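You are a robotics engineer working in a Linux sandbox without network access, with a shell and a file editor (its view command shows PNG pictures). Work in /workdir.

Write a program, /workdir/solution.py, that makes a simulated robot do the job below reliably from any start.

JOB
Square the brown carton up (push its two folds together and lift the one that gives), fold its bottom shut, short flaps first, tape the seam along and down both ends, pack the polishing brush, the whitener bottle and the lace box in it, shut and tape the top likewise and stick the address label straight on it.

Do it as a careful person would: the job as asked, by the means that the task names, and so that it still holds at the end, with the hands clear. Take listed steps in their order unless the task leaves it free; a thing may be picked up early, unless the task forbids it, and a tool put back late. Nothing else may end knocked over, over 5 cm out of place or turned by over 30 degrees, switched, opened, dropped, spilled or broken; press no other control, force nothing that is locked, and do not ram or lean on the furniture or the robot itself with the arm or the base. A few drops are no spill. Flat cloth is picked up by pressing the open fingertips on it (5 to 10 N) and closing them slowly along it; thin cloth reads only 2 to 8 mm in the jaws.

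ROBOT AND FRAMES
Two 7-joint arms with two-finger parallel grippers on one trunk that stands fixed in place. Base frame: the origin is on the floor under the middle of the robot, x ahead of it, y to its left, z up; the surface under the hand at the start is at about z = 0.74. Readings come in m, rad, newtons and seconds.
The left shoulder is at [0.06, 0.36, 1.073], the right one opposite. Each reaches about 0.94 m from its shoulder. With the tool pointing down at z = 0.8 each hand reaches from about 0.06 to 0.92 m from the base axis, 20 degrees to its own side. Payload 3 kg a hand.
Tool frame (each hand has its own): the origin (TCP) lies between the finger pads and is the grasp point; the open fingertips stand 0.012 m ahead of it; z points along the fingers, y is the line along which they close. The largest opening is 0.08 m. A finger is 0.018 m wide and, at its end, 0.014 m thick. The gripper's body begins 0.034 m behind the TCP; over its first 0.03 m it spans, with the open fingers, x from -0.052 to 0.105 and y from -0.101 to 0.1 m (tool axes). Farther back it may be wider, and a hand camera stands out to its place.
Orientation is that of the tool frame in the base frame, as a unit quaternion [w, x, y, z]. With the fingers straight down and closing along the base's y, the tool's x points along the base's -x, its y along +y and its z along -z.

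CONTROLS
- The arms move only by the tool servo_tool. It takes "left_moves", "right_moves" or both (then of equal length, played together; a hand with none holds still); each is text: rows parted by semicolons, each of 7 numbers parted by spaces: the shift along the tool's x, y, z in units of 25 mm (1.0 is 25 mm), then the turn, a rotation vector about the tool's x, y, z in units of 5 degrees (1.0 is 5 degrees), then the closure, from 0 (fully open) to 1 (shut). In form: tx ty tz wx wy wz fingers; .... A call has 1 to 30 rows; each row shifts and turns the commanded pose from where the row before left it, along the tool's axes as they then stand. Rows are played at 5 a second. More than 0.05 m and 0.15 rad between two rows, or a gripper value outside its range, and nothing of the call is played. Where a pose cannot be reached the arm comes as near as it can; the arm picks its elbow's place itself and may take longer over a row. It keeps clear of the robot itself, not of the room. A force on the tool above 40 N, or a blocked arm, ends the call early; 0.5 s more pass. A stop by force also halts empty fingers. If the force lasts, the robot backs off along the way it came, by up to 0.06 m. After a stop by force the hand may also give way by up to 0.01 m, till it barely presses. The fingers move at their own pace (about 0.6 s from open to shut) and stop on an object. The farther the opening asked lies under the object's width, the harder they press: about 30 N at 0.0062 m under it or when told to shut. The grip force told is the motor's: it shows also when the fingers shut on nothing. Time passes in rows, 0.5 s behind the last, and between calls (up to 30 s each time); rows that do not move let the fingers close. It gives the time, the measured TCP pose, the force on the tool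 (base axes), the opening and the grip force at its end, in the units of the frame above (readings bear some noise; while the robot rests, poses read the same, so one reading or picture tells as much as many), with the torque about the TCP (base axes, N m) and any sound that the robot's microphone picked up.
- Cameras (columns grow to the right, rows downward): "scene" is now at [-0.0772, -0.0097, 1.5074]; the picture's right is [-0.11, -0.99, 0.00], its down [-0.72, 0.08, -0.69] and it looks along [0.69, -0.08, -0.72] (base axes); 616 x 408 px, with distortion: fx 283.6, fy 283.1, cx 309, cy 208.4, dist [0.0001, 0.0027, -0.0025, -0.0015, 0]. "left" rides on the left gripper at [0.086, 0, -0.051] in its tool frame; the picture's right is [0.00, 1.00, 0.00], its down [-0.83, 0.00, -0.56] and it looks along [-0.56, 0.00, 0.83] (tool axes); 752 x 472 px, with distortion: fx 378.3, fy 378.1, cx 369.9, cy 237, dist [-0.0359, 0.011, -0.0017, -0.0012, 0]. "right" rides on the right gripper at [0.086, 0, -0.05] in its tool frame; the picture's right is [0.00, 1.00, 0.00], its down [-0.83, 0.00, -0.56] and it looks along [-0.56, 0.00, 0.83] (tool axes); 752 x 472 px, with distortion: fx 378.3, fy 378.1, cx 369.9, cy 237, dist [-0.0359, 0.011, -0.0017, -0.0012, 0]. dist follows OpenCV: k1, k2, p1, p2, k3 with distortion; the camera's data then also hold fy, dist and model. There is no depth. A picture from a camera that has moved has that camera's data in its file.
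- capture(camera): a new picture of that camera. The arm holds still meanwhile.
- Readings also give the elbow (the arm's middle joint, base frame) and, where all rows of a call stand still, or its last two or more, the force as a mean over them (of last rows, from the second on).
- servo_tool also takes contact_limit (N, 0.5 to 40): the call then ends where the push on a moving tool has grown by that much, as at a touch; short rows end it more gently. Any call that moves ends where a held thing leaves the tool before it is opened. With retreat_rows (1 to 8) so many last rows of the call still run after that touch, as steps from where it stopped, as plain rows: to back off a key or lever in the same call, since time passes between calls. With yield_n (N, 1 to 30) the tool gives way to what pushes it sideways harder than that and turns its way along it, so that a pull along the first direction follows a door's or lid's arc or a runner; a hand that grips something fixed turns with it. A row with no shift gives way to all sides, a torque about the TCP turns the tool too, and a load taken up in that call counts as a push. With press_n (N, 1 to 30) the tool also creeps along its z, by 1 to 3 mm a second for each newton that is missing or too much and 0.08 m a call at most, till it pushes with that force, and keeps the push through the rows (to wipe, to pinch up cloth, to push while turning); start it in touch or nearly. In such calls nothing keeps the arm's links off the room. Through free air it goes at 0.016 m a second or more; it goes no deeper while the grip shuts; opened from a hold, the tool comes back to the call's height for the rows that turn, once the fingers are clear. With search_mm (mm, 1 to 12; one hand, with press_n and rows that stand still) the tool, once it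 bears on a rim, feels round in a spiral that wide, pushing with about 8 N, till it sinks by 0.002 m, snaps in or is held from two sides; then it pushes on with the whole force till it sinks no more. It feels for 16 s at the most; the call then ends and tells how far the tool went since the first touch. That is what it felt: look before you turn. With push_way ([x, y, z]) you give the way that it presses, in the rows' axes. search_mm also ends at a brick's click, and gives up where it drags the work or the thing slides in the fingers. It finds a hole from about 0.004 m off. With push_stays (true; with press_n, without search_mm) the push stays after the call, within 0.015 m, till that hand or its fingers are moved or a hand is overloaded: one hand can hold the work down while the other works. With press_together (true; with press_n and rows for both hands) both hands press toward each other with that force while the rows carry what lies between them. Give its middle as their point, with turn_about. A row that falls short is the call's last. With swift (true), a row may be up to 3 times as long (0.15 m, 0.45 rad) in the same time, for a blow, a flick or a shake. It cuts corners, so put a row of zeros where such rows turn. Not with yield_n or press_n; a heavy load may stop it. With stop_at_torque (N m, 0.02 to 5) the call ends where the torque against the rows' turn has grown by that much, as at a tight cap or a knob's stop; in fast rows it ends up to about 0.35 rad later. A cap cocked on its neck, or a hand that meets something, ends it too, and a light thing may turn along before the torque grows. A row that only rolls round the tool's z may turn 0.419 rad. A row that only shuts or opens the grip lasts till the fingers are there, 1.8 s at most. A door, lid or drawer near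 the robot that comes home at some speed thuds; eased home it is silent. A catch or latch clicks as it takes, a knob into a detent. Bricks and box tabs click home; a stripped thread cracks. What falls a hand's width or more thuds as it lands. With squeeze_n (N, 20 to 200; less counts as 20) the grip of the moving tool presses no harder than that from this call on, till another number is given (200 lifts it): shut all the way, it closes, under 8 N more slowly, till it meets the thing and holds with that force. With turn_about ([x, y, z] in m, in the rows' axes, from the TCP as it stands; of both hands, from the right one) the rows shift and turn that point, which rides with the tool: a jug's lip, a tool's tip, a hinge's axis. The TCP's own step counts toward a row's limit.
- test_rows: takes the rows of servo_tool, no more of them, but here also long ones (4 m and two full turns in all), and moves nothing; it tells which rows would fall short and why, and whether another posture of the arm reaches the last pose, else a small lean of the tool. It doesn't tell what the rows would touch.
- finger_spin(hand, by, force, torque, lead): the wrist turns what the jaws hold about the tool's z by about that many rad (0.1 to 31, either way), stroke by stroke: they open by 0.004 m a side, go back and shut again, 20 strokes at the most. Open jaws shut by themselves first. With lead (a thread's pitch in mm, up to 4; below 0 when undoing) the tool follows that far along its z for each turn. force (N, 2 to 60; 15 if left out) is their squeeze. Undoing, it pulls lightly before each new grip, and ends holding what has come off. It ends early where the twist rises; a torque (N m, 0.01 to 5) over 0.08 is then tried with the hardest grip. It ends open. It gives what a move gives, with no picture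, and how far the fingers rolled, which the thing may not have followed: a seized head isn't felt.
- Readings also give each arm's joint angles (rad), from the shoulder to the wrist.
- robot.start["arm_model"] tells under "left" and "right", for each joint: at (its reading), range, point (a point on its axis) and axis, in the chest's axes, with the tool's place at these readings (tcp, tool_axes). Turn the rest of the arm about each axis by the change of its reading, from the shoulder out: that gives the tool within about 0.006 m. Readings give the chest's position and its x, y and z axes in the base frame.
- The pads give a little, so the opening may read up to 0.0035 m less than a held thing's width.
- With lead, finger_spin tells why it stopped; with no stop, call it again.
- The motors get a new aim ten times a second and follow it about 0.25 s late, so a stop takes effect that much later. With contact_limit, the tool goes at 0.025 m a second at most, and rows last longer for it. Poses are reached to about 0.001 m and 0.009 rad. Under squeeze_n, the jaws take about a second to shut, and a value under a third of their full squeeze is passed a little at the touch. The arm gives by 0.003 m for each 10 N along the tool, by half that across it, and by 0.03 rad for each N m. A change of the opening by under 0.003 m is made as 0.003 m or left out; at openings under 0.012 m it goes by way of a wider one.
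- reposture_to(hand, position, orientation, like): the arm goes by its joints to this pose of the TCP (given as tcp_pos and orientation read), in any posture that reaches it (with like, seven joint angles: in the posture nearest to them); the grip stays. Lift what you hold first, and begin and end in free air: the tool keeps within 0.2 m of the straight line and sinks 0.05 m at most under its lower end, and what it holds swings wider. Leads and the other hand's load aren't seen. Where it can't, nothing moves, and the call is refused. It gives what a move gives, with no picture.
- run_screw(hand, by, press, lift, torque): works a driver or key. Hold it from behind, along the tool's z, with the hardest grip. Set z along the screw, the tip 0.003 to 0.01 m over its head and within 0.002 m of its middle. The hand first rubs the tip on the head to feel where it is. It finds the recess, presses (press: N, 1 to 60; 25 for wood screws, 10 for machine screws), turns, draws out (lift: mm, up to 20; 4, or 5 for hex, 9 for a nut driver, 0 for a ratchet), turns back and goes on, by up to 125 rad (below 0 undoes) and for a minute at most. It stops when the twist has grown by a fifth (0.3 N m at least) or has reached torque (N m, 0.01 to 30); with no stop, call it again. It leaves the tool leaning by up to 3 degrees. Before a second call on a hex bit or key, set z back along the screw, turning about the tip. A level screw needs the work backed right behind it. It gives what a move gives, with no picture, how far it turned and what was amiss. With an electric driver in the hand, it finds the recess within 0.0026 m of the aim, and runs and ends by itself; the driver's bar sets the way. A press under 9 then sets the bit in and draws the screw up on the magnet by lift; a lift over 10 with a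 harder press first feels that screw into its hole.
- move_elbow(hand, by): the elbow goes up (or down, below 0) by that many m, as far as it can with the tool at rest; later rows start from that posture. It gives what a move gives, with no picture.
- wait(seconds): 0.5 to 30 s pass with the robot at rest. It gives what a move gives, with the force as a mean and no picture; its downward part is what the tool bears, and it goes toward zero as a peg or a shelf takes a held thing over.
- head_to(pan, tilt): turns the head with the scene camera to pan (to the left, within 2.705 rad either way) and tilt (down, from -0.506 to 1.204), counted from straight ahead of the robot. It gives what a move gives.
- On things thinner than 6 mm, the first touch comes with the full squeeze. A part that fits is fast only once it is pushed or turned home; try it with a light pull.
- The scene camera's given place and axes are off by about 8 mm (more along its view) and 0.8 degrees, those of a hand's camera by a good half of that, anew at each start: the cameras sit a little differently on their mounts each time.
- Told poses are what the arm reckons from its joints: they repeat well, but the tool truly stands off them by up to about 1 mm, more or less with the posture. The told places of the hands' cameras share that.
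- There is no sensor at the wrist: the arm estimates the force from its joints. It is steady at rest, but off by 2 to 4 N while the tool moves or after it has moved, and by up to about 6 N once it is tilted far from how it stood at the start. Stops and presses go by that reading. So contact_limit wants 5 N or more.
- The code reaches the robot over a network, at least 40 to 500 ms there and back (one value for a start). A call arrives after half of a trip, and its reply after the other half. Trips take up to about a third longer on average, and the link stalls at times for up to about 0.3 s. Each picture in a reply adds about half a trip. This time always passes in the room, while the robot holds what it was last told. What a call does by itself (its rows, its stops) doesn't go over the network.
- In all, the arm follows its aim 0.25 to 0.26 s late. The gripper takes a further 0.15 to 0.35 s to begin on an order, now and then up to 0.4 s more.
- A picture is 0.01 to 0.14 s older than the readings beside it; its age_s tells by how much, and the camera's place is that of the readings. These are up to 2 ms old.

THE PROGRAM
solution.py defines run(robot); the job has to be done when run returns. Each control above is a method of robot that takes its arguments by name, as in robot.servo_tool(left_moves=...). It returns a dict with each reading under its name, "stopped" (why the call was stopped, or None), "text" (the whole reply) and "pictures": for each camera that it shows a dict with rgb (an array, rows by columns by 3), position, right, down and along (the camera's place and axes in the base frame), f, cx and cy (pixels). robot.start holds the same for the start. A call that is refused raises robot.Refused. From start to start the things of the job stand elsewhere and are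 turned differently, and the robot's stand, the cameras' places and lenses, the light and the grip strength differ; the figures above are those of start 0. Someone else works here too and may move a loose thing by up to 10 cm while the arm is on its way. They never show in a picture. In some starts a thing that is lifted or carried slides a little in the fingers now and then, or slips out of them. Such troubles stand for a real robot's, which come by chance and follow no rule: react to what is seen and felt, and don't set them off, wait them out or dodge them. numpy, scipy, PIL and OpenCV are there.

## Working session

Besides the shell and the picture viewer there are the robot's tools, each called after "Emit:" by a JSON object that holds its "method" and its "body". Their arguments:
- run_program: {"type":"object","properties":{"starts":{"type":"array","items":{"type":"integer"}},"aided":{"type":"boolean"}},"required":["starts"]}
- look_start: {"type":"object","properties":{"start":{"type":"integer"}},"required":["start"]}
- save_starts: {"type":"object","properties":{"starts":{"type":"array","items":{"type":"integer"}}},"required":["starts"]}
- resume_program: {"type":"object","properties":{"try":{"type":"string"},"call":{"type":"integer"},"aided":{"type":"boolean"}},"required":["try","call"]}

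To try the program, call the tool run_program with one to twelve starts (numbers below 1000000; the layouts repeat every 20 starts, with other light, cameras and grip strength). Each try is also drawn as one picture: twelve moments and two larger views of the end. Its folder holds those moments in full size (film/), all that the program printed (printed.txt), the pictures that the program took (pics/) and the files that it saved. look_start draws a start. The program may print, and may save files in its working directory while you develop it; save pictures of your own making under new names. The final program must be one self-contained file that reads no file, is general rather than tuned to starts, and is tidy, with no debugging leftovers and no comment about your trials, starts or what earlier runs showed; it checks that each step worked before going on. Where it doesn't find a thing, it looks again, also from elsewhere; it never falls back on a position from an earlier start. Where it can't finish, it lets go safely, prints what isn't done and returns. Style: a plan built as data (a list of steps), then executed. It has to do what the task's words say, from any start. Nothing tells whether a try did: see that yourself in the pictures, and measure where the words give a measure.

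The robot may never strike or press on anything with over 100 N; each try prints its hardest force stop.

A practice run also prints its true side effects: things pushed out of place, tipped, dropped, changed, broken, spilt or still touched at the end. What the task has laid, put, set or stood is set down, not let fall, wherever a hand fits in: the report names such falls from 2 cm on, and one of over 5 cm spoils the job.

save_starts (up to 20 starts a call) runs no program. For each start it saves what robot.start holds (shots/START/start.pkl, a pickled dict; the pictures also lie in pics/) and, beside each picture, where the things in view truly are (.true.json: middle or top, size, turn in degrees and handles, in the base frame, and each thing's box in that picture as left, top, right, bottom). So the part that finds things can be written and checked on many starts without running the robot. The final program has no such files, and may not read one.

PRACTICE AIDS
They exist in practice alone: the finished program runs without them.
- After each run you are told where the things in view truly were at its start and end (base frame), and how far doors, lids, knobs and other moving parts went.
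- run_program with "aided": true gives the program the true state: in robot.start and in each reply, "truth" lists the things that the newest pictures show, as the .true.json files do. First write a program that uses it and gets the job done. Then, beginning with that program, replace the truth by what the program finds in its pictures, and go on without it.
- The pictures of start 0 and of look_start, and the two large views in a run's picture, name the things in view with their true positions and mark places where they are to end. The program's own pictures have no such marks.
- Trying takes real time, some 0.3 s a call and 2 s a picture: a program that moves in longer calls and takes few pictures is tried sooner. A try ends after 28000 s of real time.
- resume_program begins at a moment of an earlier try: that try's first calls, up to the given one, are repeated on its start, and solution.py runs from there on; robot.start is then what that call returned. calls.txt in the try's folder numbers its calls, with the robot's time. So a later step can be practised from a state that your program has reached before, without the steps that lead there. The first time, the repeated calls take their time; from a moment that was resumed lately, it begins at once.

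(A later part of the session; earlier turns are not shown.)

```bash
cd /workdir
cat parts/50_ways.py
```

```text
# ---------------------------------------------------------------- ways to set the carton up

def shut_tips(point, normal, R):
    """The pose in which the shut fingertips touch a surface at a point."""
    own = np.abs(normal @ R)
    return placed(point + normal * (0.009 * own[0] + 0.014 * own[1]), R, TIP * Z, 0.0)


def with_hover(poses, height, gap=None):
    """The poses, begun and ended from above."""
    return [shifted(poses[0], height * Z, gap), *poses, shifted(poses[-1], height * Z, gap)]


def glide(first, last, steps):
    """Cartons evenly spaced from after the first up to the last."""
    return [first.with_numbers(first.numbers() + (last.numbers() - first.numbers()) * k / steps)
            for k in range(1, steps + 1)]


def dragging_ways(path, hand=None):
    """Fingertips press on the flat carton and draw it along: each hand's near its own end, or one hand's in the middle."""
    end = {"left": -1, "right": 1, None: 0}[hand]
    ways = []
    for yaw, inward, nearer in itertools.product(range(0, 360, 45), (0, 0.05), (0, 0.07)):
        poses = [placed(c.middle + (0.14 * end - inward * (end or 1)) * c.along - nearer * c.across
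                        + (TABLE + 0.008 + 0.002 * end) * Z, tool_axes(-Z, heading(c.yaw + yaw)), TIP * Z, 0.0 if end else OPEN)
                 for c in path]
        ways.append(Way(with_hover(poses, 0.08), cost=2 * math.hypot(inward, nearer)))
    return ways


def opening_ways(carton, hand):
    """The fingertips' edges push the two folds together; the right one follows its fold up and back."""
    outward, lean = (-carton.along, 6) if hand == "left" else (carton.along, 8)
    R = tool_axes(leaning(outward, lean), -carton.along)
    poses = []
    for k, shear in enumerate((2, 2, 5, 8, 14, 21, 30, 40, 50, 60, 70, 80, 89, 75, 60, 45, 35, 25, 25)):
        squeeze = np.interp(k, (0, 1, 3, 6, 17, 18), (-0.012, 0.007, 0.0055, 0.001, 0.001, -0.011))
        fold = np.interp(shear, (2, 90), (0, 0.02)) - (LENGTH + WIDTH) / 2
        if hand == "left":
            stop = max(CARD * sin(shear), (CARD - 0.0612 * cos(shear)) / sin(shear) + 0.0368)
            along, up = fold - stop + squeeze, np.interp(k, (6, 9), (0.003, 0.006))
        else:
            along, up = fold + LENGTH + WIDTH * cos(shear) - squeeze, 0.003 + WIDTH * sin(shear)
        edge = vec(-0.009 if hand == "left" else 0.009, 0, TIP)
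        poses.append(placed(carton.middle + along * carton.along + (TABLE + up) * Z, R, edge, 0.0))
    return [Way(with_hover(poses, 0.11))]


def standing_ways(carton, goal):
    """One finger hooks under the upper layer's near flap; the hand tips the tube up, pinches it, lifts it and sets it down."""
    span = HEIGHT + 2 * FLAP
    pivot = carton.middle + carton.across * span / 2 + TABLE * Z
    lip = -carton.across * span + (CARD + WIDTH * sin(carton.shear)) * Z
    drag = goal.at(0, WIDTH * sin(goal.shear) / 2, FLAP) - (pivot + turn(-carton.along, 90) @ lip)
    ways = []
    for camera, pitch, skew, along in itertools.product((1, -1), (40, 50), (-15, 0, 30), (0, 0.05)):
        def hold(angle, gap, by=0.0 * Z):
            R = tool_axes(leaning(-carton.across, 90 - max(angle, pitch)), -camera * carton.along) @ turn(Y, skew)
            point = pivot + turn(-carton.along, angle) @ lip + along * carton.along + by
            return placed(point, R, vec(0, -camera * gap / 2, -0.016 + 0.0002 * abs(skew)), gap)

        poses = [hold(0, 0.05, by) for by in (0.1 * Z - 0.05 * carton.across, -0.01 * Z - 0.035 * carton.across, -0.01 * Z)]
        poses += [hold(angle, 0.05) for angle in (0, 10, 20, 28, 35)]
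        poses += [hold(35, gap) for gap in (0.04, 0.03, 0.02, 0.01, 0)]
        poses += [hold(35 + 55 * k, 0, k * (drag + 0.025 * Z)) for k in np.linspace(0, 1, 7)[1:]]
        poses += [hold(90, 0, drag)]
        poses += [poses[-1]._replace(gap=0.04), shifted(poses[-1], 0.08 * Z, 0.04)]
        ways.append(Way(poses, cost=0.01 * (pitch - 40) + 0.003 * abs(skew) + 2 * along))
    return ways


def pinching_ways(path, hand):
    """The hand pinches a short flap of the standing carton and goes along with it through a path."""
    lifts = [0] + [0.003] * (len(path) - 2) + [0]
    off_corner = np.interp(path[0].shear, (20, 50), (0.045, 0))
    ways = []
    for end, camera, (lean, height) in itertools.product((1, -1), (1, -1), ((0, 0.06), (16, 0.071))):
        poses = []
        for carton, lift in zip(path, lifts):
            run = heading(carton.yaw + carton.shear)
            point = carton.at(end * LENGTH / 2, 0, height + lift) + end * (cross(run, Z) * CARD / 2 - run * off_corner)
            poses.append(Pose(point, tool_axes(leaning(-camera * run, lean), camera * run), 0.0))
        poses = [poses[0]._replace(gap=0.04), *poses, poses[-1]._replace(gap=0.04)]
        ways.append(Way(with_hover(poses, 0.07), end if hand == "left" else -end, 0.015 * lean))
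    return ways


def caging_ways(path, hand):
    """The open fingers straddle a corner of a carton whose flaps are folded, and go along with it through a path."""
    ways = []
    for (end, side), (lean, camera) in itertools.product(itertools.product((1, -1), repeat=2), ((0, 1), (20, 1), (0, -1))):
        poses = []
        for carton, off in ((path[0], 0.016), *((carton, -0.002) for carton in path), (path[-1], 0.016)):
            out = unit(end * carton.along + side * carton.across)
            point = carton.at(end * (LENGTH / 2 + CARD), side * (WIDTH / 2 + CARD), -0.02) + (off - 0.035) * out
            poses.append(placed(point, tool_axes(leaning(out, lean), camera * out), vec(-0.009 * camera, 0, TIP), 0.07))
        if camera > 0 or path[0].shut:
            ways.append(Way(with_hover(poses, 0.08), (end + 2 * side) * (1 if hand == "left" else -1)))
    return ways


# ---------------------------------------------------------------- ways to pick things up

Grip = namedtuple("Grip", "point axes width")
ROLLER, ROLLER_RADIUS = vec(0.142, -0.0495, TABLE + 0.03), 0.012
GRIPS = {
    BOX: [Grip(vec(0.006 * camera, 0, TABLE + 0.021), tool_axes(-Z, camera * X), 0.048) for camera in (1, -1)],
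    BRUSH: [Grip(vec(-0.014 * camera, 0, TABLE + 0.029), tool_axes(-Z, camera * X), 0.042) for camera in (1, -1)],
    BOTTLE: [Grip((TABLE + 0.068) * Z, tool_axes(leaning(heading(a), 20), heading(a)), 0.028) for a in range(0, 360, 30)],
    FALLEN: [Grip(FALLEN_CAP + x * X, tool_axes(leaning(X, lean), camera * X), width)
             for x, lean, camera, width in ((0.002, 42, -1, 0.028), (0.002, 18, 1, 0.028), (-0.034, 0, 1, 0.04), (-0.034, 0, -1, 0.04))],
    GUN: [Grip(vec(x, -0.017, ROLLER[2]), tool_axes(leaning(-X, tilt), camera * X), 0.022)
          for x, tilt, camera in ((-0.034, 25, 1), (-0.032, 14, -1))],
}
SLIDES = {BOX: (0, 180, 30, 150, 210, 330, 60, 120, 240, 300, 90, 270), BRUSH: (0, 180, 20, 160, 200, 340), BOTTLE: ()}
BULKS = {
    BOX: [(x, 0, 0.015, 0.03) for x in (-0.02, 0.02)],
    BRUSH: [(x, 0, 0.019, 0.03) for x in (-0.04, 0, 0.04)],
    BOTTLE: [(0, 0, 0.025, 0.03)],
    FALLEN: [(-0.012, 0, 0.021, 0.03)],
    GUN: [*((0.036 + 0.028 * cos(a), 0.01 + 0.028 * sin(a), 0.03, 0.031) for a in range(0, 360, 60)),
          *((*ROLLER[:2], z, 0.013) for z in (0.015, 0.045)), (0.105, -0.028, 0.03, 0.026),
          *((x, -0.017, 0.03, 0.018) for x in (-0.08, -0.11, -0.138))],
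}


def load_of(name, grip):
    """Balls that cover a thing, in the axes of the tool that holds it."""
    balls = np.array(BULKS[name])
    return (balls[:, :3] + TABLE * Z - grip.point) @ grip.axes, balls[:, 3]


def stood_up(grip):
    """A grip on the fallen bottle, as a grip on the standing one."""
    tip = turn(Y, -90)
    return Grip(tip @ (grip.point - FALLEN_CAP) + (TABLE + 0.0635) * Z, tip @ grip.axes, grip.width)


def fetching_ways(pose, grips):
    """The hand comes down on a thing that stands at a pose."""
    holds = [Pose(posed(grip.point, pose), turn(Z, pose[2]) @ grip.axes, min(grip.width + 0.036, 0.072)) for grip in grips]
    return [Way([shifted(hold, 0.11 * Z), hold], note=grip) for hold, grip in zip(holds, grips)]


def gazing_ways(target, slant):
    """The hand's camera looks down on a point of the table."""
    return [Way([placed(vec(*target[:2], TABLE) - 0.42 * leaning(heading(a), slant),
                        tool_axes(leaning(heading(a), slant - 28), heading(a)), CAMERA, OPEN)]) for a in FULL_TURN]


def sliding_ways(top, by):
    """The shut fingers press on a thing's top and slide it along."""
    return [Way(with_hover([placed(point, tool_axes(-Z, heading(yaw)), TIP * Z, 0.0) for point in (top, top + by)], 0.08))
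            for yaw in FULL_TURN]


def tipping_ways(pose):
    """The fingers take the top of the tape roll, lean the gun over towards its plate and slide off."""
    pivot, ways = vec(0.03, 0.03, TABLE), []
    for camera, angle in itertools.product((1, -1), (45, 33)):
        leans = [turn(X, -angle * k) for k in (0, 0, 0.5, 1, 1)]
        poses = [Pose(posed(pivot + R @ vec(0, -0.03, 0.096), pose), turn(Z, pose[2]) @ R @ tool_axes(-Z, camera * X), gap)
                 for R, gap in zip(leans, (OPEN, 0, 0, 0, OPEN))]
        ways.append(Way(with_hover(poses + [shifted(poses[-1], -0.035 * poses[-1].R[:, 2])], 0.08), cost=0.02 * (45 - angle)))
    return ways


def towing_ways(pose, by):
    """The fingers take the end of the gun's handle and draw it over the table."""
    ways = []
    for tilt, camera in ((0, 1), (0, -1), (25, 1), (48, 1)):
        poses = [Pose(posed(vec(-0.135, -0.017, ROLLER[2]), pose + k * by),
                      turn(Z, pose[2] + k * by[2]) @ tool_axes(leaning(-X, tilt), camera * X), gap)
                 for k, gap in ((0, 0.06), (0, 0), (0.5, 0), (1, 0), (1, 0.06))]
        ways.append(Way(with_hover(poses, 0.09)))
    return ways


# ---------------------------------------------------------------- ways to shut and tape it

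HANDOVER, RESUME = 6, 9
TOP_GIVE, WALL_PUSH = 0.006, 6.5


def short_flap_ways(carton, hand):
    """The open hand's inner finger folds a short flap in and down, then creases it against its wall."""
    line = [(-0.025, 0.125), (-0.025, 0.065), (-0.01, 0.065), (0.015, 0.055), (0.03, 0.04), (0.04, 0.02), (0.042, 0),
            (0.042, -0.038), (0.026, -0.038), (0.042, -0.038), (0.042, 0.02), (0.03, 0.125)]
    ways = []
    for end in (1, -1):
        out = end * carton.along
        for side in (1, -1):
            R = tool_axes(-Z, side * carton.across * cos(20) + out * sin(20))
            inner = vec(0, -0.047 * np.sign(R[:, 1] @ out), TIP)
            poses = [placed(carton.at(end * (LENGTH / 2 - d), 0, z - 0.003), R, inner, OPEN) for d, z in line]
            ways.append(Way(poses, end if hand == "left" else -end))
    return ways


def long_flap_ways(carton, hand):
    """The shut fingers push a long flap over from outside, press it and lift off."""
    line = [(0, 0.125, 0.03), (0, 0.066, 0.03), (0, 0.066, 0.004), (15, 0.066, 0), (35, 0.06, 0), (60, 0.052, 0),
            (78, 0.045, 0), (92, 0.042, 0), (50, 0.052, 0.004), (25, 0.08, 0.02), (0, 0.125, 0.03)]
    ways = []
    for side in (1, -1):
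        out = side * carton.across
        holds = [(tool_axes(leaning(out, lean), turn(Z, yaw) @ out), 0.004 * abs(lean - 20) + 0.003 * abs(yaw))
                 for lean in (0, 15, 30, 45) for yaw in (-30, 0, 30)]
        for end in (1, -1):
            for skew in (0, 30, 60):
                towards = end * carton.along * cos(skew) + out * sin(skew)
                holds.append((tool_axes(leaning(towards, 24), towards), 0.15))
        for R, cost in holds:
            poses = []
            for angle, radius, off in line:
                normal = out * cos(angle) + Z * sin(angle)
                point = carton.at(0, side * WIDTH / 2, 0) + radius * (Z * cos(angle) - out * sin(angle))
                poses.append(shut_tips(point + normal * (CARD + off), normal, R))
            ways.append(Way(poses, side if hand == "left" else -side, cost))
    return ways


def tape_ways(carton, grip):
    """The gun's roller runs up one end wall, along the seam and down the other end wall, clearing the corners."""
    end, r = LENGTH / 2 + CARD, ROLLER_RADIUS
    wall, top = end + r - 0.012, r - TOP_GIVE
    ways = []
    for way in (1, -1):
        travel = way * carton.along
        for first, last, cost in ((-10, 66, 0), (3, 62, 0.1)):
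            line = [(-end - 0.05, 0.04, first), (-end - 0.03, -0.058, first), (-wall, -0.058, first),
                    (-wall, r + 0.012, first), (-end + 0.008, top, first / 2), (-end + 0.004, top, first / 2),
                    (-0.06, top, 8), (-0.02, top, 16), (0.02, top, 24), (0.06, top - 0.001, 33),
                    (end - 0.003, top - 0.001, 48), (end + 0.028, r, 50), (end + 0.028, -0.014, last),
                    (wall, -0.014, last), (wall, 0, last), (wall, -0.056, last),
                    (end + 0.035, -0.055, last), (end + 0.07, 0.06, 35)]
            poses = []
            for along, up, lean in line:
                x, y = leaning(travel, lean), leaning(travel, 90 + lean)
                axes = np.column_stack([x, y, cross(x, y)])
                roller = carton.at(way * along, 0, CARD + up)
                poses.append(Pose(roller + axes @ (grip.point - ROLLER), axes @ grip.axes, 0.0))
            ways.append(Way(poses, way, cost, grip))
    return ways


def holding_ways(carton, way):
    """At the seam's far end each fingertip takes a long flap down, closing in as the flap does."""
    ways = []
    for yaw, lean, camera in itertools.product((0, 12, -12, 24, -24), (0, 25, 45), (1, -1)):
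        towards = way * heading(carton.yaw + yaw)
        R = tool_axes(leaning(towards, lean), camera * towards)
        ways.append(Way([placed(carton.at(way * (0.1 - 0.04 * abs(sin(yaw))), 0, up), R,
                                vec(camera * 0.009 * bool(lean), 0, TIP), gap)
                         for up, gap in ((0.09, OPEN), (0.052, OPEN), (0.025, 0.063), (CARD, 0.058))], cost=0.005 * abs(yaw)))
    return ways


def steadying_ways(carton, way):
    """The shut fingers press on the top, behind the gun or beside its track."""
    ways = []
    for along, across in ((-0.05, 0), (-0.1, 0), (-0.1, 0.06), (-0.1, -0.06), (-0.04, 0.06), (0.03, -0.072)):
        for azimuth, (lean, camera) in itertools.product(range(0, 360, 45), ((20, 0), (20, 90), (45, 180))):
            R = tool_axes(leaning(heading(azimuth), lean), heading(azimuth + camera))
            pose = shut_tips(carton.at(way * along, way * across, CARD), Z, R)
            ways.append(Way([shifted(pose, up * Z) for up in (0.05, 0.015, 0)], cost=abs(along) + 5 * abs(across)))
    return ways


def inspecting_ways(carton, way):
    """The hand's camera looks at one end of the seam and the wall below it."""
    ways = []
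    for yaw, slant, camera in itertools.product((0, 25, -25), (48, 36, 24), (1, -1)):
        out = way * heading(carton.yaw + yaw)
        eye = carton.at(way * 0.09, 0, 0) - 0.28 * leaning(out, slant)
        pose = placed(eye, tool_axes(leaning(out, slant - 30 * camera), camera * out), CAMERA, OPEN)
        ways.append(Way([pose], cost=0.004 * abs(yaw) + 0.015 * (48 - slant)))
    return ways


def turning_line(carton, out):
    """Points on the axis that the carton is rolled about, beside one wall, with the roll that goes with each."""
    half = np.abs(carton.frame()[1].T @ out) @ (LENGTH / 2, WIDTH / 2, 0) + CARD
    before, after, clamp = RIM[BOTTOM_UP] - 0.072, TABLE + 0.075, -0.005
    line = [(0.035, before + 0.12, 0), (0.016, before, 0), (clamp, before, 0), (clamp, before + 0.03, 0)]
    line += [(clamp, 0.99, roll) for roll in range(0, 181, 30)]
    line += [(clamp, after + 0.02, 180), (clamp, after - 0.001, 180), (0.016, after, 180), (0.04, after + 0.1, 180)]
    return [(carton.middle + (half + off) * out + z * Z, roll) for off, z, roll in line]


def rolling_ways(carton, out):
    """The spread fingertips lie nearly flat on a wall, where alone they have a hold, and roll the carton over."""
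    ways = []
    for sense, level in itertools.product((1, -1), (30, 90, 150)):
        poses = []
        for point, roll in turning_line(carton, out):
            lean = np.interp(roll, (level - 30, level + 30), (11, -11))
            R = turn(out, sense * roll) @ tool_axes(leaning(out, 90 - lean), -Z)
            poses.append(placed(point + 0.009 * abs(sin(lean)) * out, R, TIP * Z, 0.05))
        ways.append(Way(poses))
    return ways


def backing_ways(carton, out):
    """The edge of the shut fingertips is the pivot on the opposite wall."""
    ways = []
    for (lean, camera), swivel in itertools.product(((42, -1), (26, -1), (26, 1)), (0, 35, -35, 65, -65)):
        R = turn(out, swivel) @ tool_axes(leaning(out, 90 - lean), camera * Z)
        ways.append(Way([placed(point - 0.006 * Z, R, vec(0.009 * camera, 0, TIP), 0.0)
                         for point, _ in turning_line(carton, out)], cost=0.002 * abs(swivel)))
    return ways


# ---------------------------------------------------------------- ways to pack it

ENTRY = [(0, 0.012, 0.259, 10, 0), (0, 0.012, 0.142, 10, 0), (0, 0.028, 0.138, 10, 0), (0.006, 0.027, 0.104, 5, 5)]
STOWAGE = {
    BOX: (-1, -1, [*ENTRY, (0.028, 0.0265, 0.064, 0, 18), (0.028, 0.0265, 0.047, 0, 18), (0.02, 0.0265, 0.04, 0, 11),
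                   (0.02, 0.0265, 0.0315, 0, 11)]),
    BRUSH: (1, 1, [*ENTRY, (0.033, 0.0265, 0.064, 0, 18), (0.033, 0.0265, 0.049, 0, 18), (0.021, 0.0265, 0.043, 0, 11),
                   (0.021, 0.0265, 0.036, 0, 11)]),
    BOTTLE: (-1, 1, [(0, 0.052, 0.294, -20, 0), (0, 0.052, 0.159, -20, 0), (0, 0.041, 0.149, -20, 0),
                     (0.022, 0.042, 0.124, -20, 7), (0.023, 0.045, 0.088, -20, 7), (0.018, 0.045, 0.083, -20, 0),
                     (0.018, 0.045, 0.073, -20, 0)]),
}


def stowing_ways(carton, name):
    """The hand barely fits the carton, so first one side of it and then the other passes the flaps' edges.

    The things end close together in the middle, where the short flaps do not sweep.
    """
    end, side, line = STOWAGE[name]
    poses = []
    for along, across, height, pitch, roll in line:
        R = turn(-end * carton.across, roll) @ tool_axes(leaning(side * carton.across, pitch), -side * carton.across)
        poses.append(Pose(carton.at(end * along, side * across, TABLE + height - RIM[UPRIGHT]), R, 0.0))
    return [Way(poses + [shifted(poses[-1], up * Z, GRIPS[name][0].width + 0.016) for up in (0.04, 0.19)])]


# ---------------------------------------------------------------- ways to label it

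LABEL_LENGTH, LABEL_TAB, LABEL_ACROSS = 0.114, 0.03, -0.041
LABEL_LOAD = (np.array([(x, 0, z) for x in (-0.02, 0.02) for z in (0.04, 0.09)]), np.full(4, 0.025))


def by_the_tab(root, ahead, pitch, camera, gap):
    """The pose in which the fingers have the label's tab between them, with the tab's root at a point."""
    return placed(root, tool_axes(leaning(-ahead, 90 - pitch), camera * cross(Z, ahead)), (TIP + 0.016) * Z, gap)


def peeling_ways(pose, camera):
    """The fingers take the tab that overhangs the feeder and draw it up and forward."""
    ahead = heading(pose[2])
    root = posed(vec(LABEL_TAB - LABEL_LENGTH / 2, 0, TABLE + 0.075), pose)
    line = [(-0.04, 0.08, 0.04), (-0.035, -0.006, 0.04), (0, -0.006, 0.04), (0, 0, 0.02), (0, 0, 0), (0.036, 0.073, 0),
            (0.036, 0.16, 0)]
    return [Way([by_the_tab(root + far * ahead + up * Z, ahead, 42, camera, gap) for far, up, gap in line])]


def laying_ways(carton, camera):
    """The hanging label's far end goes down first and the rest bends after it; then the fingers slide off the tab."""
    ways = []
    for way in (1, -1):
        ahead, end = way * carton.along, carton.at(way * LABEL_LENGTH / 2, LABEL_ACROSS, CARD + 0.002)
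        line = [(40, 49, 0.06), (40, 49, 0.002), (43, 40, 0), (47, 30, 0), (52, 20, 0), *3 * [(58, 11, 0)]]
        poses = [by_the_tab(end + up * Z - (LABEL_LENGTH - LABEL_TAB) * leaning(-ahead, 90 - slope), ahead, pitch, camera, 0.0)
                 for pitch, slope, up in line]
        poses += [shifted(poses[-1], up * Z - back * poses[-1].R[:, 2], 0.012)
                  for up, back in ((0, 0), (0.002, 0.025), (0.06, 0.04), (0.06, 0.04))]
        ways.append(Way(poses, way))
    return ways


def pinning_ways(carton):
    """The other hand's shut fingers hold the label's far end down meanwhile, as its glue clings to the fingers too."""
    line = 6 * [(0.125, 0.06)] + [(0.036, 0.018)] + 4 * [(0.036, -0.004)] + [(0.05, 0.07)]
    ways = []
    for way, yaw, (lean, camera) in itertools.product((1, -1), range(-90, 91, 45), ((15, 0), (35, 0), (45, 180), (35, 90), (35, -90))):
        out = way * heading(carton.yaw + yaw)
        R = tool_axes(leaning(out, lean), turn(Z, camera) @ out)
        ways.append(Way([shut_tips(carton.at(way * along, LABEL_ACROSS, CARD + up), Z, R) for along, up in line], way))
    return ways


def dabbing_ways(carton, pose):
    """The shut fingers press the label down along its middle and at its corners. A stroke would drag the carton."""
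    spots = [(x, 0) for x in (0, -0.023, -0.046, 0.023, 0.046)] + [(x, y) for x in (0.046, -0.046) for y in (0.022, -0.022)]
    ways = []
    for yaw, lean in itertools.product(range(0, 360, 90), (0, 25)):
        R = tool_axes(leaning(heading(pose[2] + yaw), lean), heading(pose[2] + yaw))
        poses = [shut_tips(posed(vec(x, y, RIM[carton.stance] + CARD), pose), Z, R) for x, y in spots]
        ways.append(Way(with_hover(poses, 0.07), cost=0.01 * lean))
    return ways
```

```bash
cd /workdir && cat parts/70_steps.py parts/71_handle.py parts/76_pack.py parts/80_plan.py
```

```text
# ---------------------------------------------------------------- the steps

def find_things(bench):
    """Finds the loose things with the head's camera, turning the head where one is missing."""
    seen = {}
    for pan, tilt in ((0, 0), (0.3, 0), (-0.3, 0), (0, 0.25), (0, -0.25)):
        bench.aim_head(pan, tilt)
        view = bench.view()
        if not seen:
            bench.note_room(view)
        for name in (*GOODS, LABEL, GUN):
            if not seen.get(name):
                seen[name] = bench.sight(view, name, seen=0.5)
        if all(seen.values()):
            if pan or tilt:
                bench.aim_head()
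            bench.things = {name: s.pose for name, s in seen.items()}
            return seen
    raise Trouble("not found: " + ", ".join(name for name in seen if not seen[name]))


def survey(bench):
    """Finds everything, and sets the three cameras right against each other on the loose things."""
    hands = bench.hands
    bench.note_room(View(bench.robot.start["pictures"]["scene"], bench.mounts["scene"], hands.all_balls()))
    hands.park(bench.blocks())
    seen = {name: [s] for name, s in find_things(bench).items()}
    for hand, names in (("left", (*GOODS, LABEL)), ("right", (GUN,))):
        places = np.array([bench.things[name][:2] for name in names])
        target = vec(*(places.min(0) + places.max(0)) / 2, TABLE + 0.04)
        poses = bench.take_up(bench.choose({hand: looking_ways(target, OPEN)}))[hand]
        for part in (poses[:1], poses[1:4], poses[4:]):
            hands.move(hand, *part, swing=0.145, hold=1)
            view = bench.view(hand)
            for name in names:
                seen[name] += filter(None, [bench.sight(view, name, bench.things[name])])
    hands.park(bench.blocks())
    view = bench.view()
    for name, first in list(bench.things.items()):
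        again = bench.sight(view, name, first, seen=0.5)
        if len(seen[name]) < 3 or not again or math.dist(again.pose[:2], first[:2]) > 0.008:
            del seen[name]
            continue
        seen[name] = [s._replace(pose=vec(*s.pose[:2], first[2] + wrap(s.pose[2] - first[2], SYMMETRY[name])))
                      for s in seen[name] + [again]]
    if GUN not in seen or len(seen) < 3:
        raise Trouble("too few things were seen from all sides")
    poses = calibrate(seen, bench.mounts)
    bench.things = {name: poses[name] if name in poses else getattr(bench.sight(view, name, seen=0.5), "pose", pose)
                    for name, pose in bench.things.items()}
    bench.note_room(view)
    bench.fixed.append(other_work(view, bench.edge, max(pose[1] for pose in bench.things.values())))
    between_y = (bench.things[LABEL][1] + bench.things[GUN][1]) / 2
    guesses = [Carton(LYING, bench.edge + 0.2, between_y, yaw, 2) for yaw in range(-135, -44, 3)]
    bench.carton, score = bench.fit_carton(view, guesses, 0.16)
    if score < 0.7:
        raise Trouble("the flat carton is not to be seen")
    bench.maybe = [bench.carton]


def take(bench, hand, name, pickings, squeeze):
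    """Picks a thing up from the table, after a last look at it from above."""
    hands, pose = bench.hands, bench.things[name]
    merit, choice = beside(pickings, *hands.parked_balls(OTHER[hand]))
    bench.begin((merit, choice and {hand: choice}))
    seen = bench.sight(bench.view(hand), name, pose, seen=0.15)
    if seen:
        change = vec(*(seen.pose - pose)[:2], wrap(seen.pose[2] - pose[2], SYMMETRY[name]))
        if np.linalg.norm(change[:2]) > 0.008 or abs(change[2]) > 8:
            bench.things[name] = seen.pose
            raise Trouble(f"the {name} has been moved")
        pose = pose + change * (seen.seen > 0.85)
    elif name not in bench.found_again:
        bench.lost[name] = bench.things.pop(name)
        raise Trouble(f"the {name} is not under the hand")
    grip = choice.way.note
    hold = fetching_ways(pose, [grip])[0].poses[1]
    hands.move(hand, shifted(hold, 0.055 * Z), step=0.015)
    if hands.move(hand, hold, step=0.005, hold=1, contact_limit=10):
        raise Trouble(f"the {hand} hand met something above the {name}")
    hands.grip({hand: 0}, hold=6, squeeze_n=squeeze)
    if not (grip.width - 0.005 if bench.kind(name) is KINDS[name] else 0.025) < hands.gap(hand) < grip.width + 0.005:
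        raise Trouble(f"the {hand} hand missed the {name}")
    del bench.things[name]
    bench.held[hand], hands.load[hand] = (name, grip, pose), load_of(name, grip)
    hands.shift(hand, 0.11 * Z, step=0.015)


def is_free(bench, name, spot, margin=0.0):
    covered = np.concatenate([points_of(block) for block in blocks_of(name, spot)])
    return spot[0] > bench.edge + 0.04 and clearance(covered, margin, [bench.carton.block(), *bench.blocks(name)]) > 0


def setting_plan(bench, hand, name, grip, pose, wanted):
    """The choice and the spot for setting a thing down: the wanted one, where it was taken from, or near there."""
    for spot in (wanted, pose, *(pose + far * heading(way) for far in (0.03, 0.06) for way in range(0, 360, 60))):
        if spot is pose or is_free(bench, name, spot):
            ways = [way for yaw in (FULL_TURN if name == BOTTLE else (0,)) for way in fetching_ways(spot + yaw * Z, [grip])]
            rated = bench.choose({hand: ways}, [bench.carton.block()], each=THOROUGH, load=NO_LOAD)
            if rated[1]:
                return rated, spot
    return (0, None), None


def put_back(bench, hand, aside=None):
    """Sets what a hand holds down where it belongs, or aside from where it was taken."""
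    hands = bench.hands
    name, grip, pose = bench.held[hand]
    rated, spot = setting_plan(bench, hand, name, grip, pose, bench.homes.get(name, pose) if aside is None else pose + aside)
    hover, hold = bench.take_up(rated)[hand]
    hands.alight({hand: hold._replace(gap=0)})
    hands.grip({hand: hold.gap})
    del bench.held[hand]
    bench.things[name], hands.load[hand] = spot, NO_LOAD
    hands.move(hand, hover, step=0.025)


def lift_aside(bench, hand, name, pickings, by):
    take(bench, hand, name, pickings, GENTLE)
    put_back(bench, hand, by)


def slide_aside(bench, rated):
    hands = bench.hands
    (hand, poses), = bench.begin(rated).items()
    height = hands.feel_down(hand, poses[1], 0.022, 0.01) - 0.003
    hands.move(hand, *(shifted(pose, height * Z) for pose in poses[1:3]), step=0.003, hold=1)
    hands.move(hand, poses[3])
    bench.locate()


def way_aside(bench, name, carton, suits):
    """The move that shifts one of the goods by the shortest way that suits, or None. What no hand can lift is slid."""
    pose, bulk = bench.things[name], [carton.block()]
    block, = blocks_of(name, pose)
    others = bench.blocks(name) + bulk
    needed = min(0.008, clearance(points_of(block), 0.0, others) - 0.001)

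    def shifts(ways, stations):
        for far, way in itertools.product((0.03, 0.045, 0.06, 0.08, 0.11), ways):
            by = far * heading(pose[2] + way)
            swept = np.concatenate([points_of(block) + k * by for k in stations])
            if clearance(swept, 0.0, others) > needed and pose[0] + by[0] > bench.edge + 0.045 and suits(by):
                yield by

    for hand in HANDS:
        for by in shifts(FULL_TURN, (1,)) if bench.pickings(name, hand, carton) else ():
            grips = [choice.way.note for choice in bench.pickings(name, hand, carton, by)]
            pickings = [c for c in bench.pickings(name, hand, carton) if any(c.way.note is grip for grip in grips)]
            if pickings:
                return partial(lift_aside, bench, hand, name, pickings, by)
    for by in shifts(SLIDES[name], (0.3, 0.6, 1)):
        rated = bench.choose_either(sliding_ways(block.centre + block.half * Z, by), bulk=bulk, without=[name])
        if rated[0] > 0.3:
            return partial(slide_aside, bench, rated)
    return None


def give_way(bench):
    """Moves the nearest of the goods that can be moved away from the carton. Tells whether there was one."""
    def room(name, by=0 * X):
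        return bench.carton.room(blocks_of(name, bench.things[name] + by))

    for name in sorted(set(GOODS) & set(bench.things), key=room):
        move = room(name) < 0.12 and way_aside(bench, name, bench.carton, lambda by: room(name, by) > room(name) + 0.05)
        if move:
            move()
            return True
    return False


def lies_inside(bench, name):
    """Whether the carton's floor, seen from above, shows the bottle's cap or is covered enough for a thing to be in."""
    view = name in GOODS and bench.carton.stance == UPRIGHT and bench.look_down(bench.carton.middle, 0)
    if not view:
        return False
    floor = view.colour[shape_of(view, [view.project(bench.carton.ring(0, 0.015 - HEIGHT))])]
    light, red, blue = (floor - np.median(floor, 0)).T
    covered = np.mean((light < -0.85) | (np.abs(red) > 0.1) | (blue > 0.15))
    return {BOX: covered > 0.05, BRUSH: covered > 0.185, BOTTLE: teal(light, red, blue).mean() > 0.002}[name]


def find_again(bench, name):
    """A hand looks where the head sees something like a lost thing, in the carton, where it was lost, and all round."""
    stances = next((pair for pair in UPSET.items() if name in pair), [name])
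    looks = [(own, kinds[own]) for own in stances for kinds in (KINDS, ON_ITS_SIDE) if own in kinds]

    def best_in(view, seen):
        found = [(s.match + 0.12 * (own == FALLEN), own, kind, s.pose) for own, kind in looks
                 for s in [view and bench.sight(view, own, seen=seen, kind=kind)] if s and s.match > 0.82]
        return max(found, key=lambda one: one[0])[1:] if found else None

    hint = best_in(bench.view(), 0.3)
    if not hint and lies_inside(bench, name):
        print(f"The {name} has fallen into the carton.")
        del bench.lost[name]
        return
    targets = [bench.lost[name], *(bench.carton.middle + 0.2 * heading(way) for way in range(0, 360, 60))]
    for _ in range(12):
        if not hint and not targets:
            return
        target = hint[2] if hint else targets.pop(0)
        hint = best_in(bench.look_down(target, 18 * (name in ON_ITS_SIDE)), 0.7)
        if hint and math.dist(hint[2][:2], target[:2]) < 0.06:
            own, kind, pose = hint
            bench.found_again[own], bench.things[own] = kind, pose
            del bench.lost[name]
            return


def need(name, bench):
    if name in bench.lost or UPSET.get(name) in {**bench.lost, **bench.things}:
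        raise Trouble(f"the {name} is not to be found")


def shift_gun(bench, name, rated, by=0 * X):
    """Grips the fallen tape gun, moves it without lifting it, lets go and looks where it has come to lie."""
    hands, tracks = bench.hands, bench.begin(rated)
    bench.lost[GUN] = bench.things.pop(name) + by
    if hands.play(tracks, 1, 2, step=0.005, contact_limit=10):
        raise Trouble("a hand came down on the tape gun")
    hands.play(tracks, 2, 3, hold=5, squeeze_n=FIRM)
    hands.play(tracks, 3, 5, step=0.01, swing=0.08)
    hands.play(tracks, 5, 6, hold=4)
    hands.play(tracks, 6, step=0.008)
    find_again(bench, GUN)


def lay_gun_flat(bench):
    shift_gun(bench, ON_EDGE, bench.choose_either(tipping_ways(bench.things[ON_EDGE]), bulk=[bench.carton.block()],
                                                  without=[ON_EDGE], each=THOROUGH))


def tow_gun(bench):
    """Draws a fallen tape gun towards where it belongs if more grips will reach it there."""
    def handy(by):
        return len({id(choice.way.note) for choice in bench.pickings(GUN, "right", bench.carton, by)})

    pose = bench.things[GUN]
    for share, spin in itertools.product((1, 0.6, 0.3), (1, 0.4)) if GUN in bench.homes else ():
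        by = share * vec(*(bench.homes[GUN] - pose)[:2], spin * wrap(bench.homes[GUN][2] - pose[2]))
        if handy(by) > handy(0 * X) and all(is_free(bench, GUN, pose + k * by) for k in (0.25, 0.5, 0.75, 1)):
            rated = bench.choose_either(towing_ways(pose, by), bulk=[bench.carton.block()], without=[GUN], each=THOROUGH)
            if rated[1]:
                return shift_gun(bench, GUN, rated, by)


def stand_bottle_up(bench):
    """Takes the fallen bottle by its cap and sets it down with the hand tipped. Where need be, first lays it handier."""
    def pickings(hand, grip, by=0 * X):
        return [choice for choice in bench.pickings(FALLEN, hand, bench.carton, by) if choice.way.note is grip]

    pose = bench.things[FALLEN]
    by_cap, by_body = (list(itertools.product(HANDS, grips)) for grips in (GRIPS[FALLEN][:2], GRIPS[FALLEN][2:]))
    for hand, grip in by_cap:
        if pickings(hand, grip):
            take(bench, hand, FALLEN, pickings(hand, grip), GENTLE)
            bench.held[hand] = BOTTLE, stood_up(grip), pose
            return put_back(bench, hand)
    for far, way, yaw in itertools.product((0.02, 0.07, 0.13), range(0, 360, 60), range(0, 360, 45)):
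        by = far * heading(way) + yaw * Z
        if is_free(bench, FALLEN, pose + by, 0.01) and any(pickings(hand, grip, by) for hand, grip in by_cap):
            for hand, grip in by_body:
                if pickings(hand, grip) and pickings(hand, grip, by):
                    return lift_aside(bench, hand, FALLEN, pickings(hand, grip), by)
    raise Trouble("the fallen bottle is out of reach")


def way_to_free(bench, name, hand, carton):
    """The move after which a hand can pick up a thing that is hemmed in, or None."""
    return way_aside(bench, name, carton, lambda by: all(bench.pickings(name, hand, carton, by - short * unit(by))
                                                         for short in (0, 0.014)))


def stowing_plan(bench, carton, name, each):
    """The merit and the choice of the hand that is best placed to put a thing in. Later things are likely to come free."""
    plans, pose, block = [(0, None)], bench.things[name], carton.block()
    later = any(other in bench.things for other in GOODS[:GOODS.index(name)])
    for hand in HANDS:
        merit, choices = bench.choose({hand: stowing_ways(carton, name)}, each=each, close=[lowered(block, 0.008)])
        if merit and not bench.pickings(name, hand, carton):
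            slid = pose + 0.06 * heading(bearing(carton.middle - pose))
            merit = min(merit, 0.91, bench.choose({hand: fetching_ways(slid, GRIPS[name])}, without=bench.things, each=6)[0])
            merit = merit if merit and (later or way_to_free(bench, name, hand, carton)) else 0
        plans.append((merit, choices))
    return max(plans, key=lambda plan: plan[0])


def packing_merit(bench, carton, to_beat, each):
    merit = max(shutting_merit(bench, carton, to_beat, each), 0.9 * MAKESHIFT)
    for name in GOODS:
        if merit > to_beat and name in bench.things:
            merit = min(merit, stowing_plan(bench, carton, name, each // 2)[0])
    return merit


def pack(name, bench):
    hands = bench.hands
    if name not in bench.things:
        return
    choices = stowing_plan(bench, bench.carton, name, THOROUGH)[1]
    if not choices:
        raise Trouble(f"no hand can bring the {name} into the carton")
    hand, = choices
    for _ in range(3):
        move = not bench.pickings(name, hand, bench.carton) and way_to_free(bench, name, hand, bench.carton)
        if move:
            move()
    take(bench, hand, name, bench.pickings(name, hand, bench.carton), GENTLE)
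    tracks = bench.begin((1, choices))
    hands.play(tracks, 1, 5, step=0.008, swing=0.05)
    hands.play(tracks, 5, -3, step=0.003, swing=0.03, contact_limit=12)
    hands.play(tracks, -3, -2, step=0.0015, hold=1, contact_limit=8)
    if hands.gap(hand) < 0.02 or hands.pose(hand).p[2] > tracks[hand][-3].p[2] + 0.012:
        raise Trouble(f"the {name} did not reach the carton's floor")
    hands.grip({hand: tracks[hand][-1].gap}, squeeze_n=FIRM)
    del bench.held[hand]
    hands.load[hand] = NO_LOAD
    hands.play(tracks, -2, step=0.012)
    bench.locate()


# ---------------------------------------------------------------- the plan

ROOMY, WORKABLE, TRIES = 0.8, 0.2, 10

PLAN = [
    ("find the things", [survey]),
    ("square the carton up", [slide_clear, open_carton, stand_up, true_up]),
    ("fold the bottom shut", [partial(need, GUN), partial(make_room, shutting_merit, ROOMY), fold_short_flaps, fold_long_flaps]),
    ("tape the bottom", [partial(need, GUN), partial(make_room, shutting_merit, WORKABLE), tape_seam]),
    ("turn the carton over", [partial(make_room, turning_merit, ROOMY), turn_over]),
    ("pack the lace box", [partial(need, BOX), partial(make_room, packing_merit, ROOMY), partial(pack, BOX)]),
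    ("pack the polishing brush", [partial(need, BRUSH), partial(make_room, packing_merit, WORKABLE), partial(pack, BRUSH)]),
    ("pack the whitener bottle", [partial(need, BOTTLE), partial(make_room, packing_merit, WORKABLE), partial(pack, BOTTLE)]),
    ("fold the top shut", [partial(make_room, shutting_merit, WORKABLE), fold_short_flaps, fold_long_flaps]),
    ("tape the top", [partial(need, GUN), partial(make_room, shutting_merit, WORKABLE), tape_seam]),
    ("lay the label on", [partial(need, LABEL), partial(make_room, labelling_merit, 2 * WORKABLE), peel_label, lay_label]),
    ("press the label down", [press_label]),
    ("put the tape gun back", [partial(need, GUN), return_gun]),
]


def let_go(bench):
    """After a mishap: draws the hands back, sets down what they hold and looks at everything anew."""
    hands = bench.hands
    stopped_at = {hand: hands.pose(hand).p for hand in HANDS}
    hands.back_out(bench.held)
    hands.wait(1)
    bench.rated = {}
    for hand, (name, _, pose) in list(bench.held.items()):
        if hands.gap(hand) < (0.0001 if name == LABEL else 0.01):
            print(f"The {name} has slipped out of the {hand} hand.")
            del bench.held[hand]
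            bench.lost[name], hands.load[hand] = stopped_at[hand], NO_LOAD
            if name == GUN:
                bench.homes.setdefault(name, pose)
        elif name != LABEL:
            put_back(bench, hand)
    if bench.carton:
        bench.locate()
        for name in list(bench.lost):
            find_again(bench, name)
    for name, set_right in 3 * [(FALLEN, stand_bottle_up), (ON_EDGE, lay_gun_flat), (GUN, tow_gun)]:
        if name in bench.things:
            set_right(bench)


def carry_out(bench, text, acts):
    """Does one step of the plan, letting go and beginning it again after a mishap. Tells whether it is done."""
    bench.planner.shunned = {h: [] for h in HANDS}
    for attempt in range(TRIES + 1):
        try:
            if attempt:
                let_go(bench)
            if attempt < TRIES:
                for act in acts:
                    bench.hands.trail = []
                    act(bench)
                return True
        except (Trouble, bench.robot.Refused) as trouble:
            print(f"Trouble while trying to {text}: {trouble}")
    return False


def run(robot):
    bench = Bench(robot)
    for done, (text, acts) in enumerate(PLAN):
        if not carry_out(bench, text, acts):
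            print("Not done: " + "; ".join(text for text, _ in PLAN[done:]))
            return
    print("The carton is packed, taped and labelled.")
```

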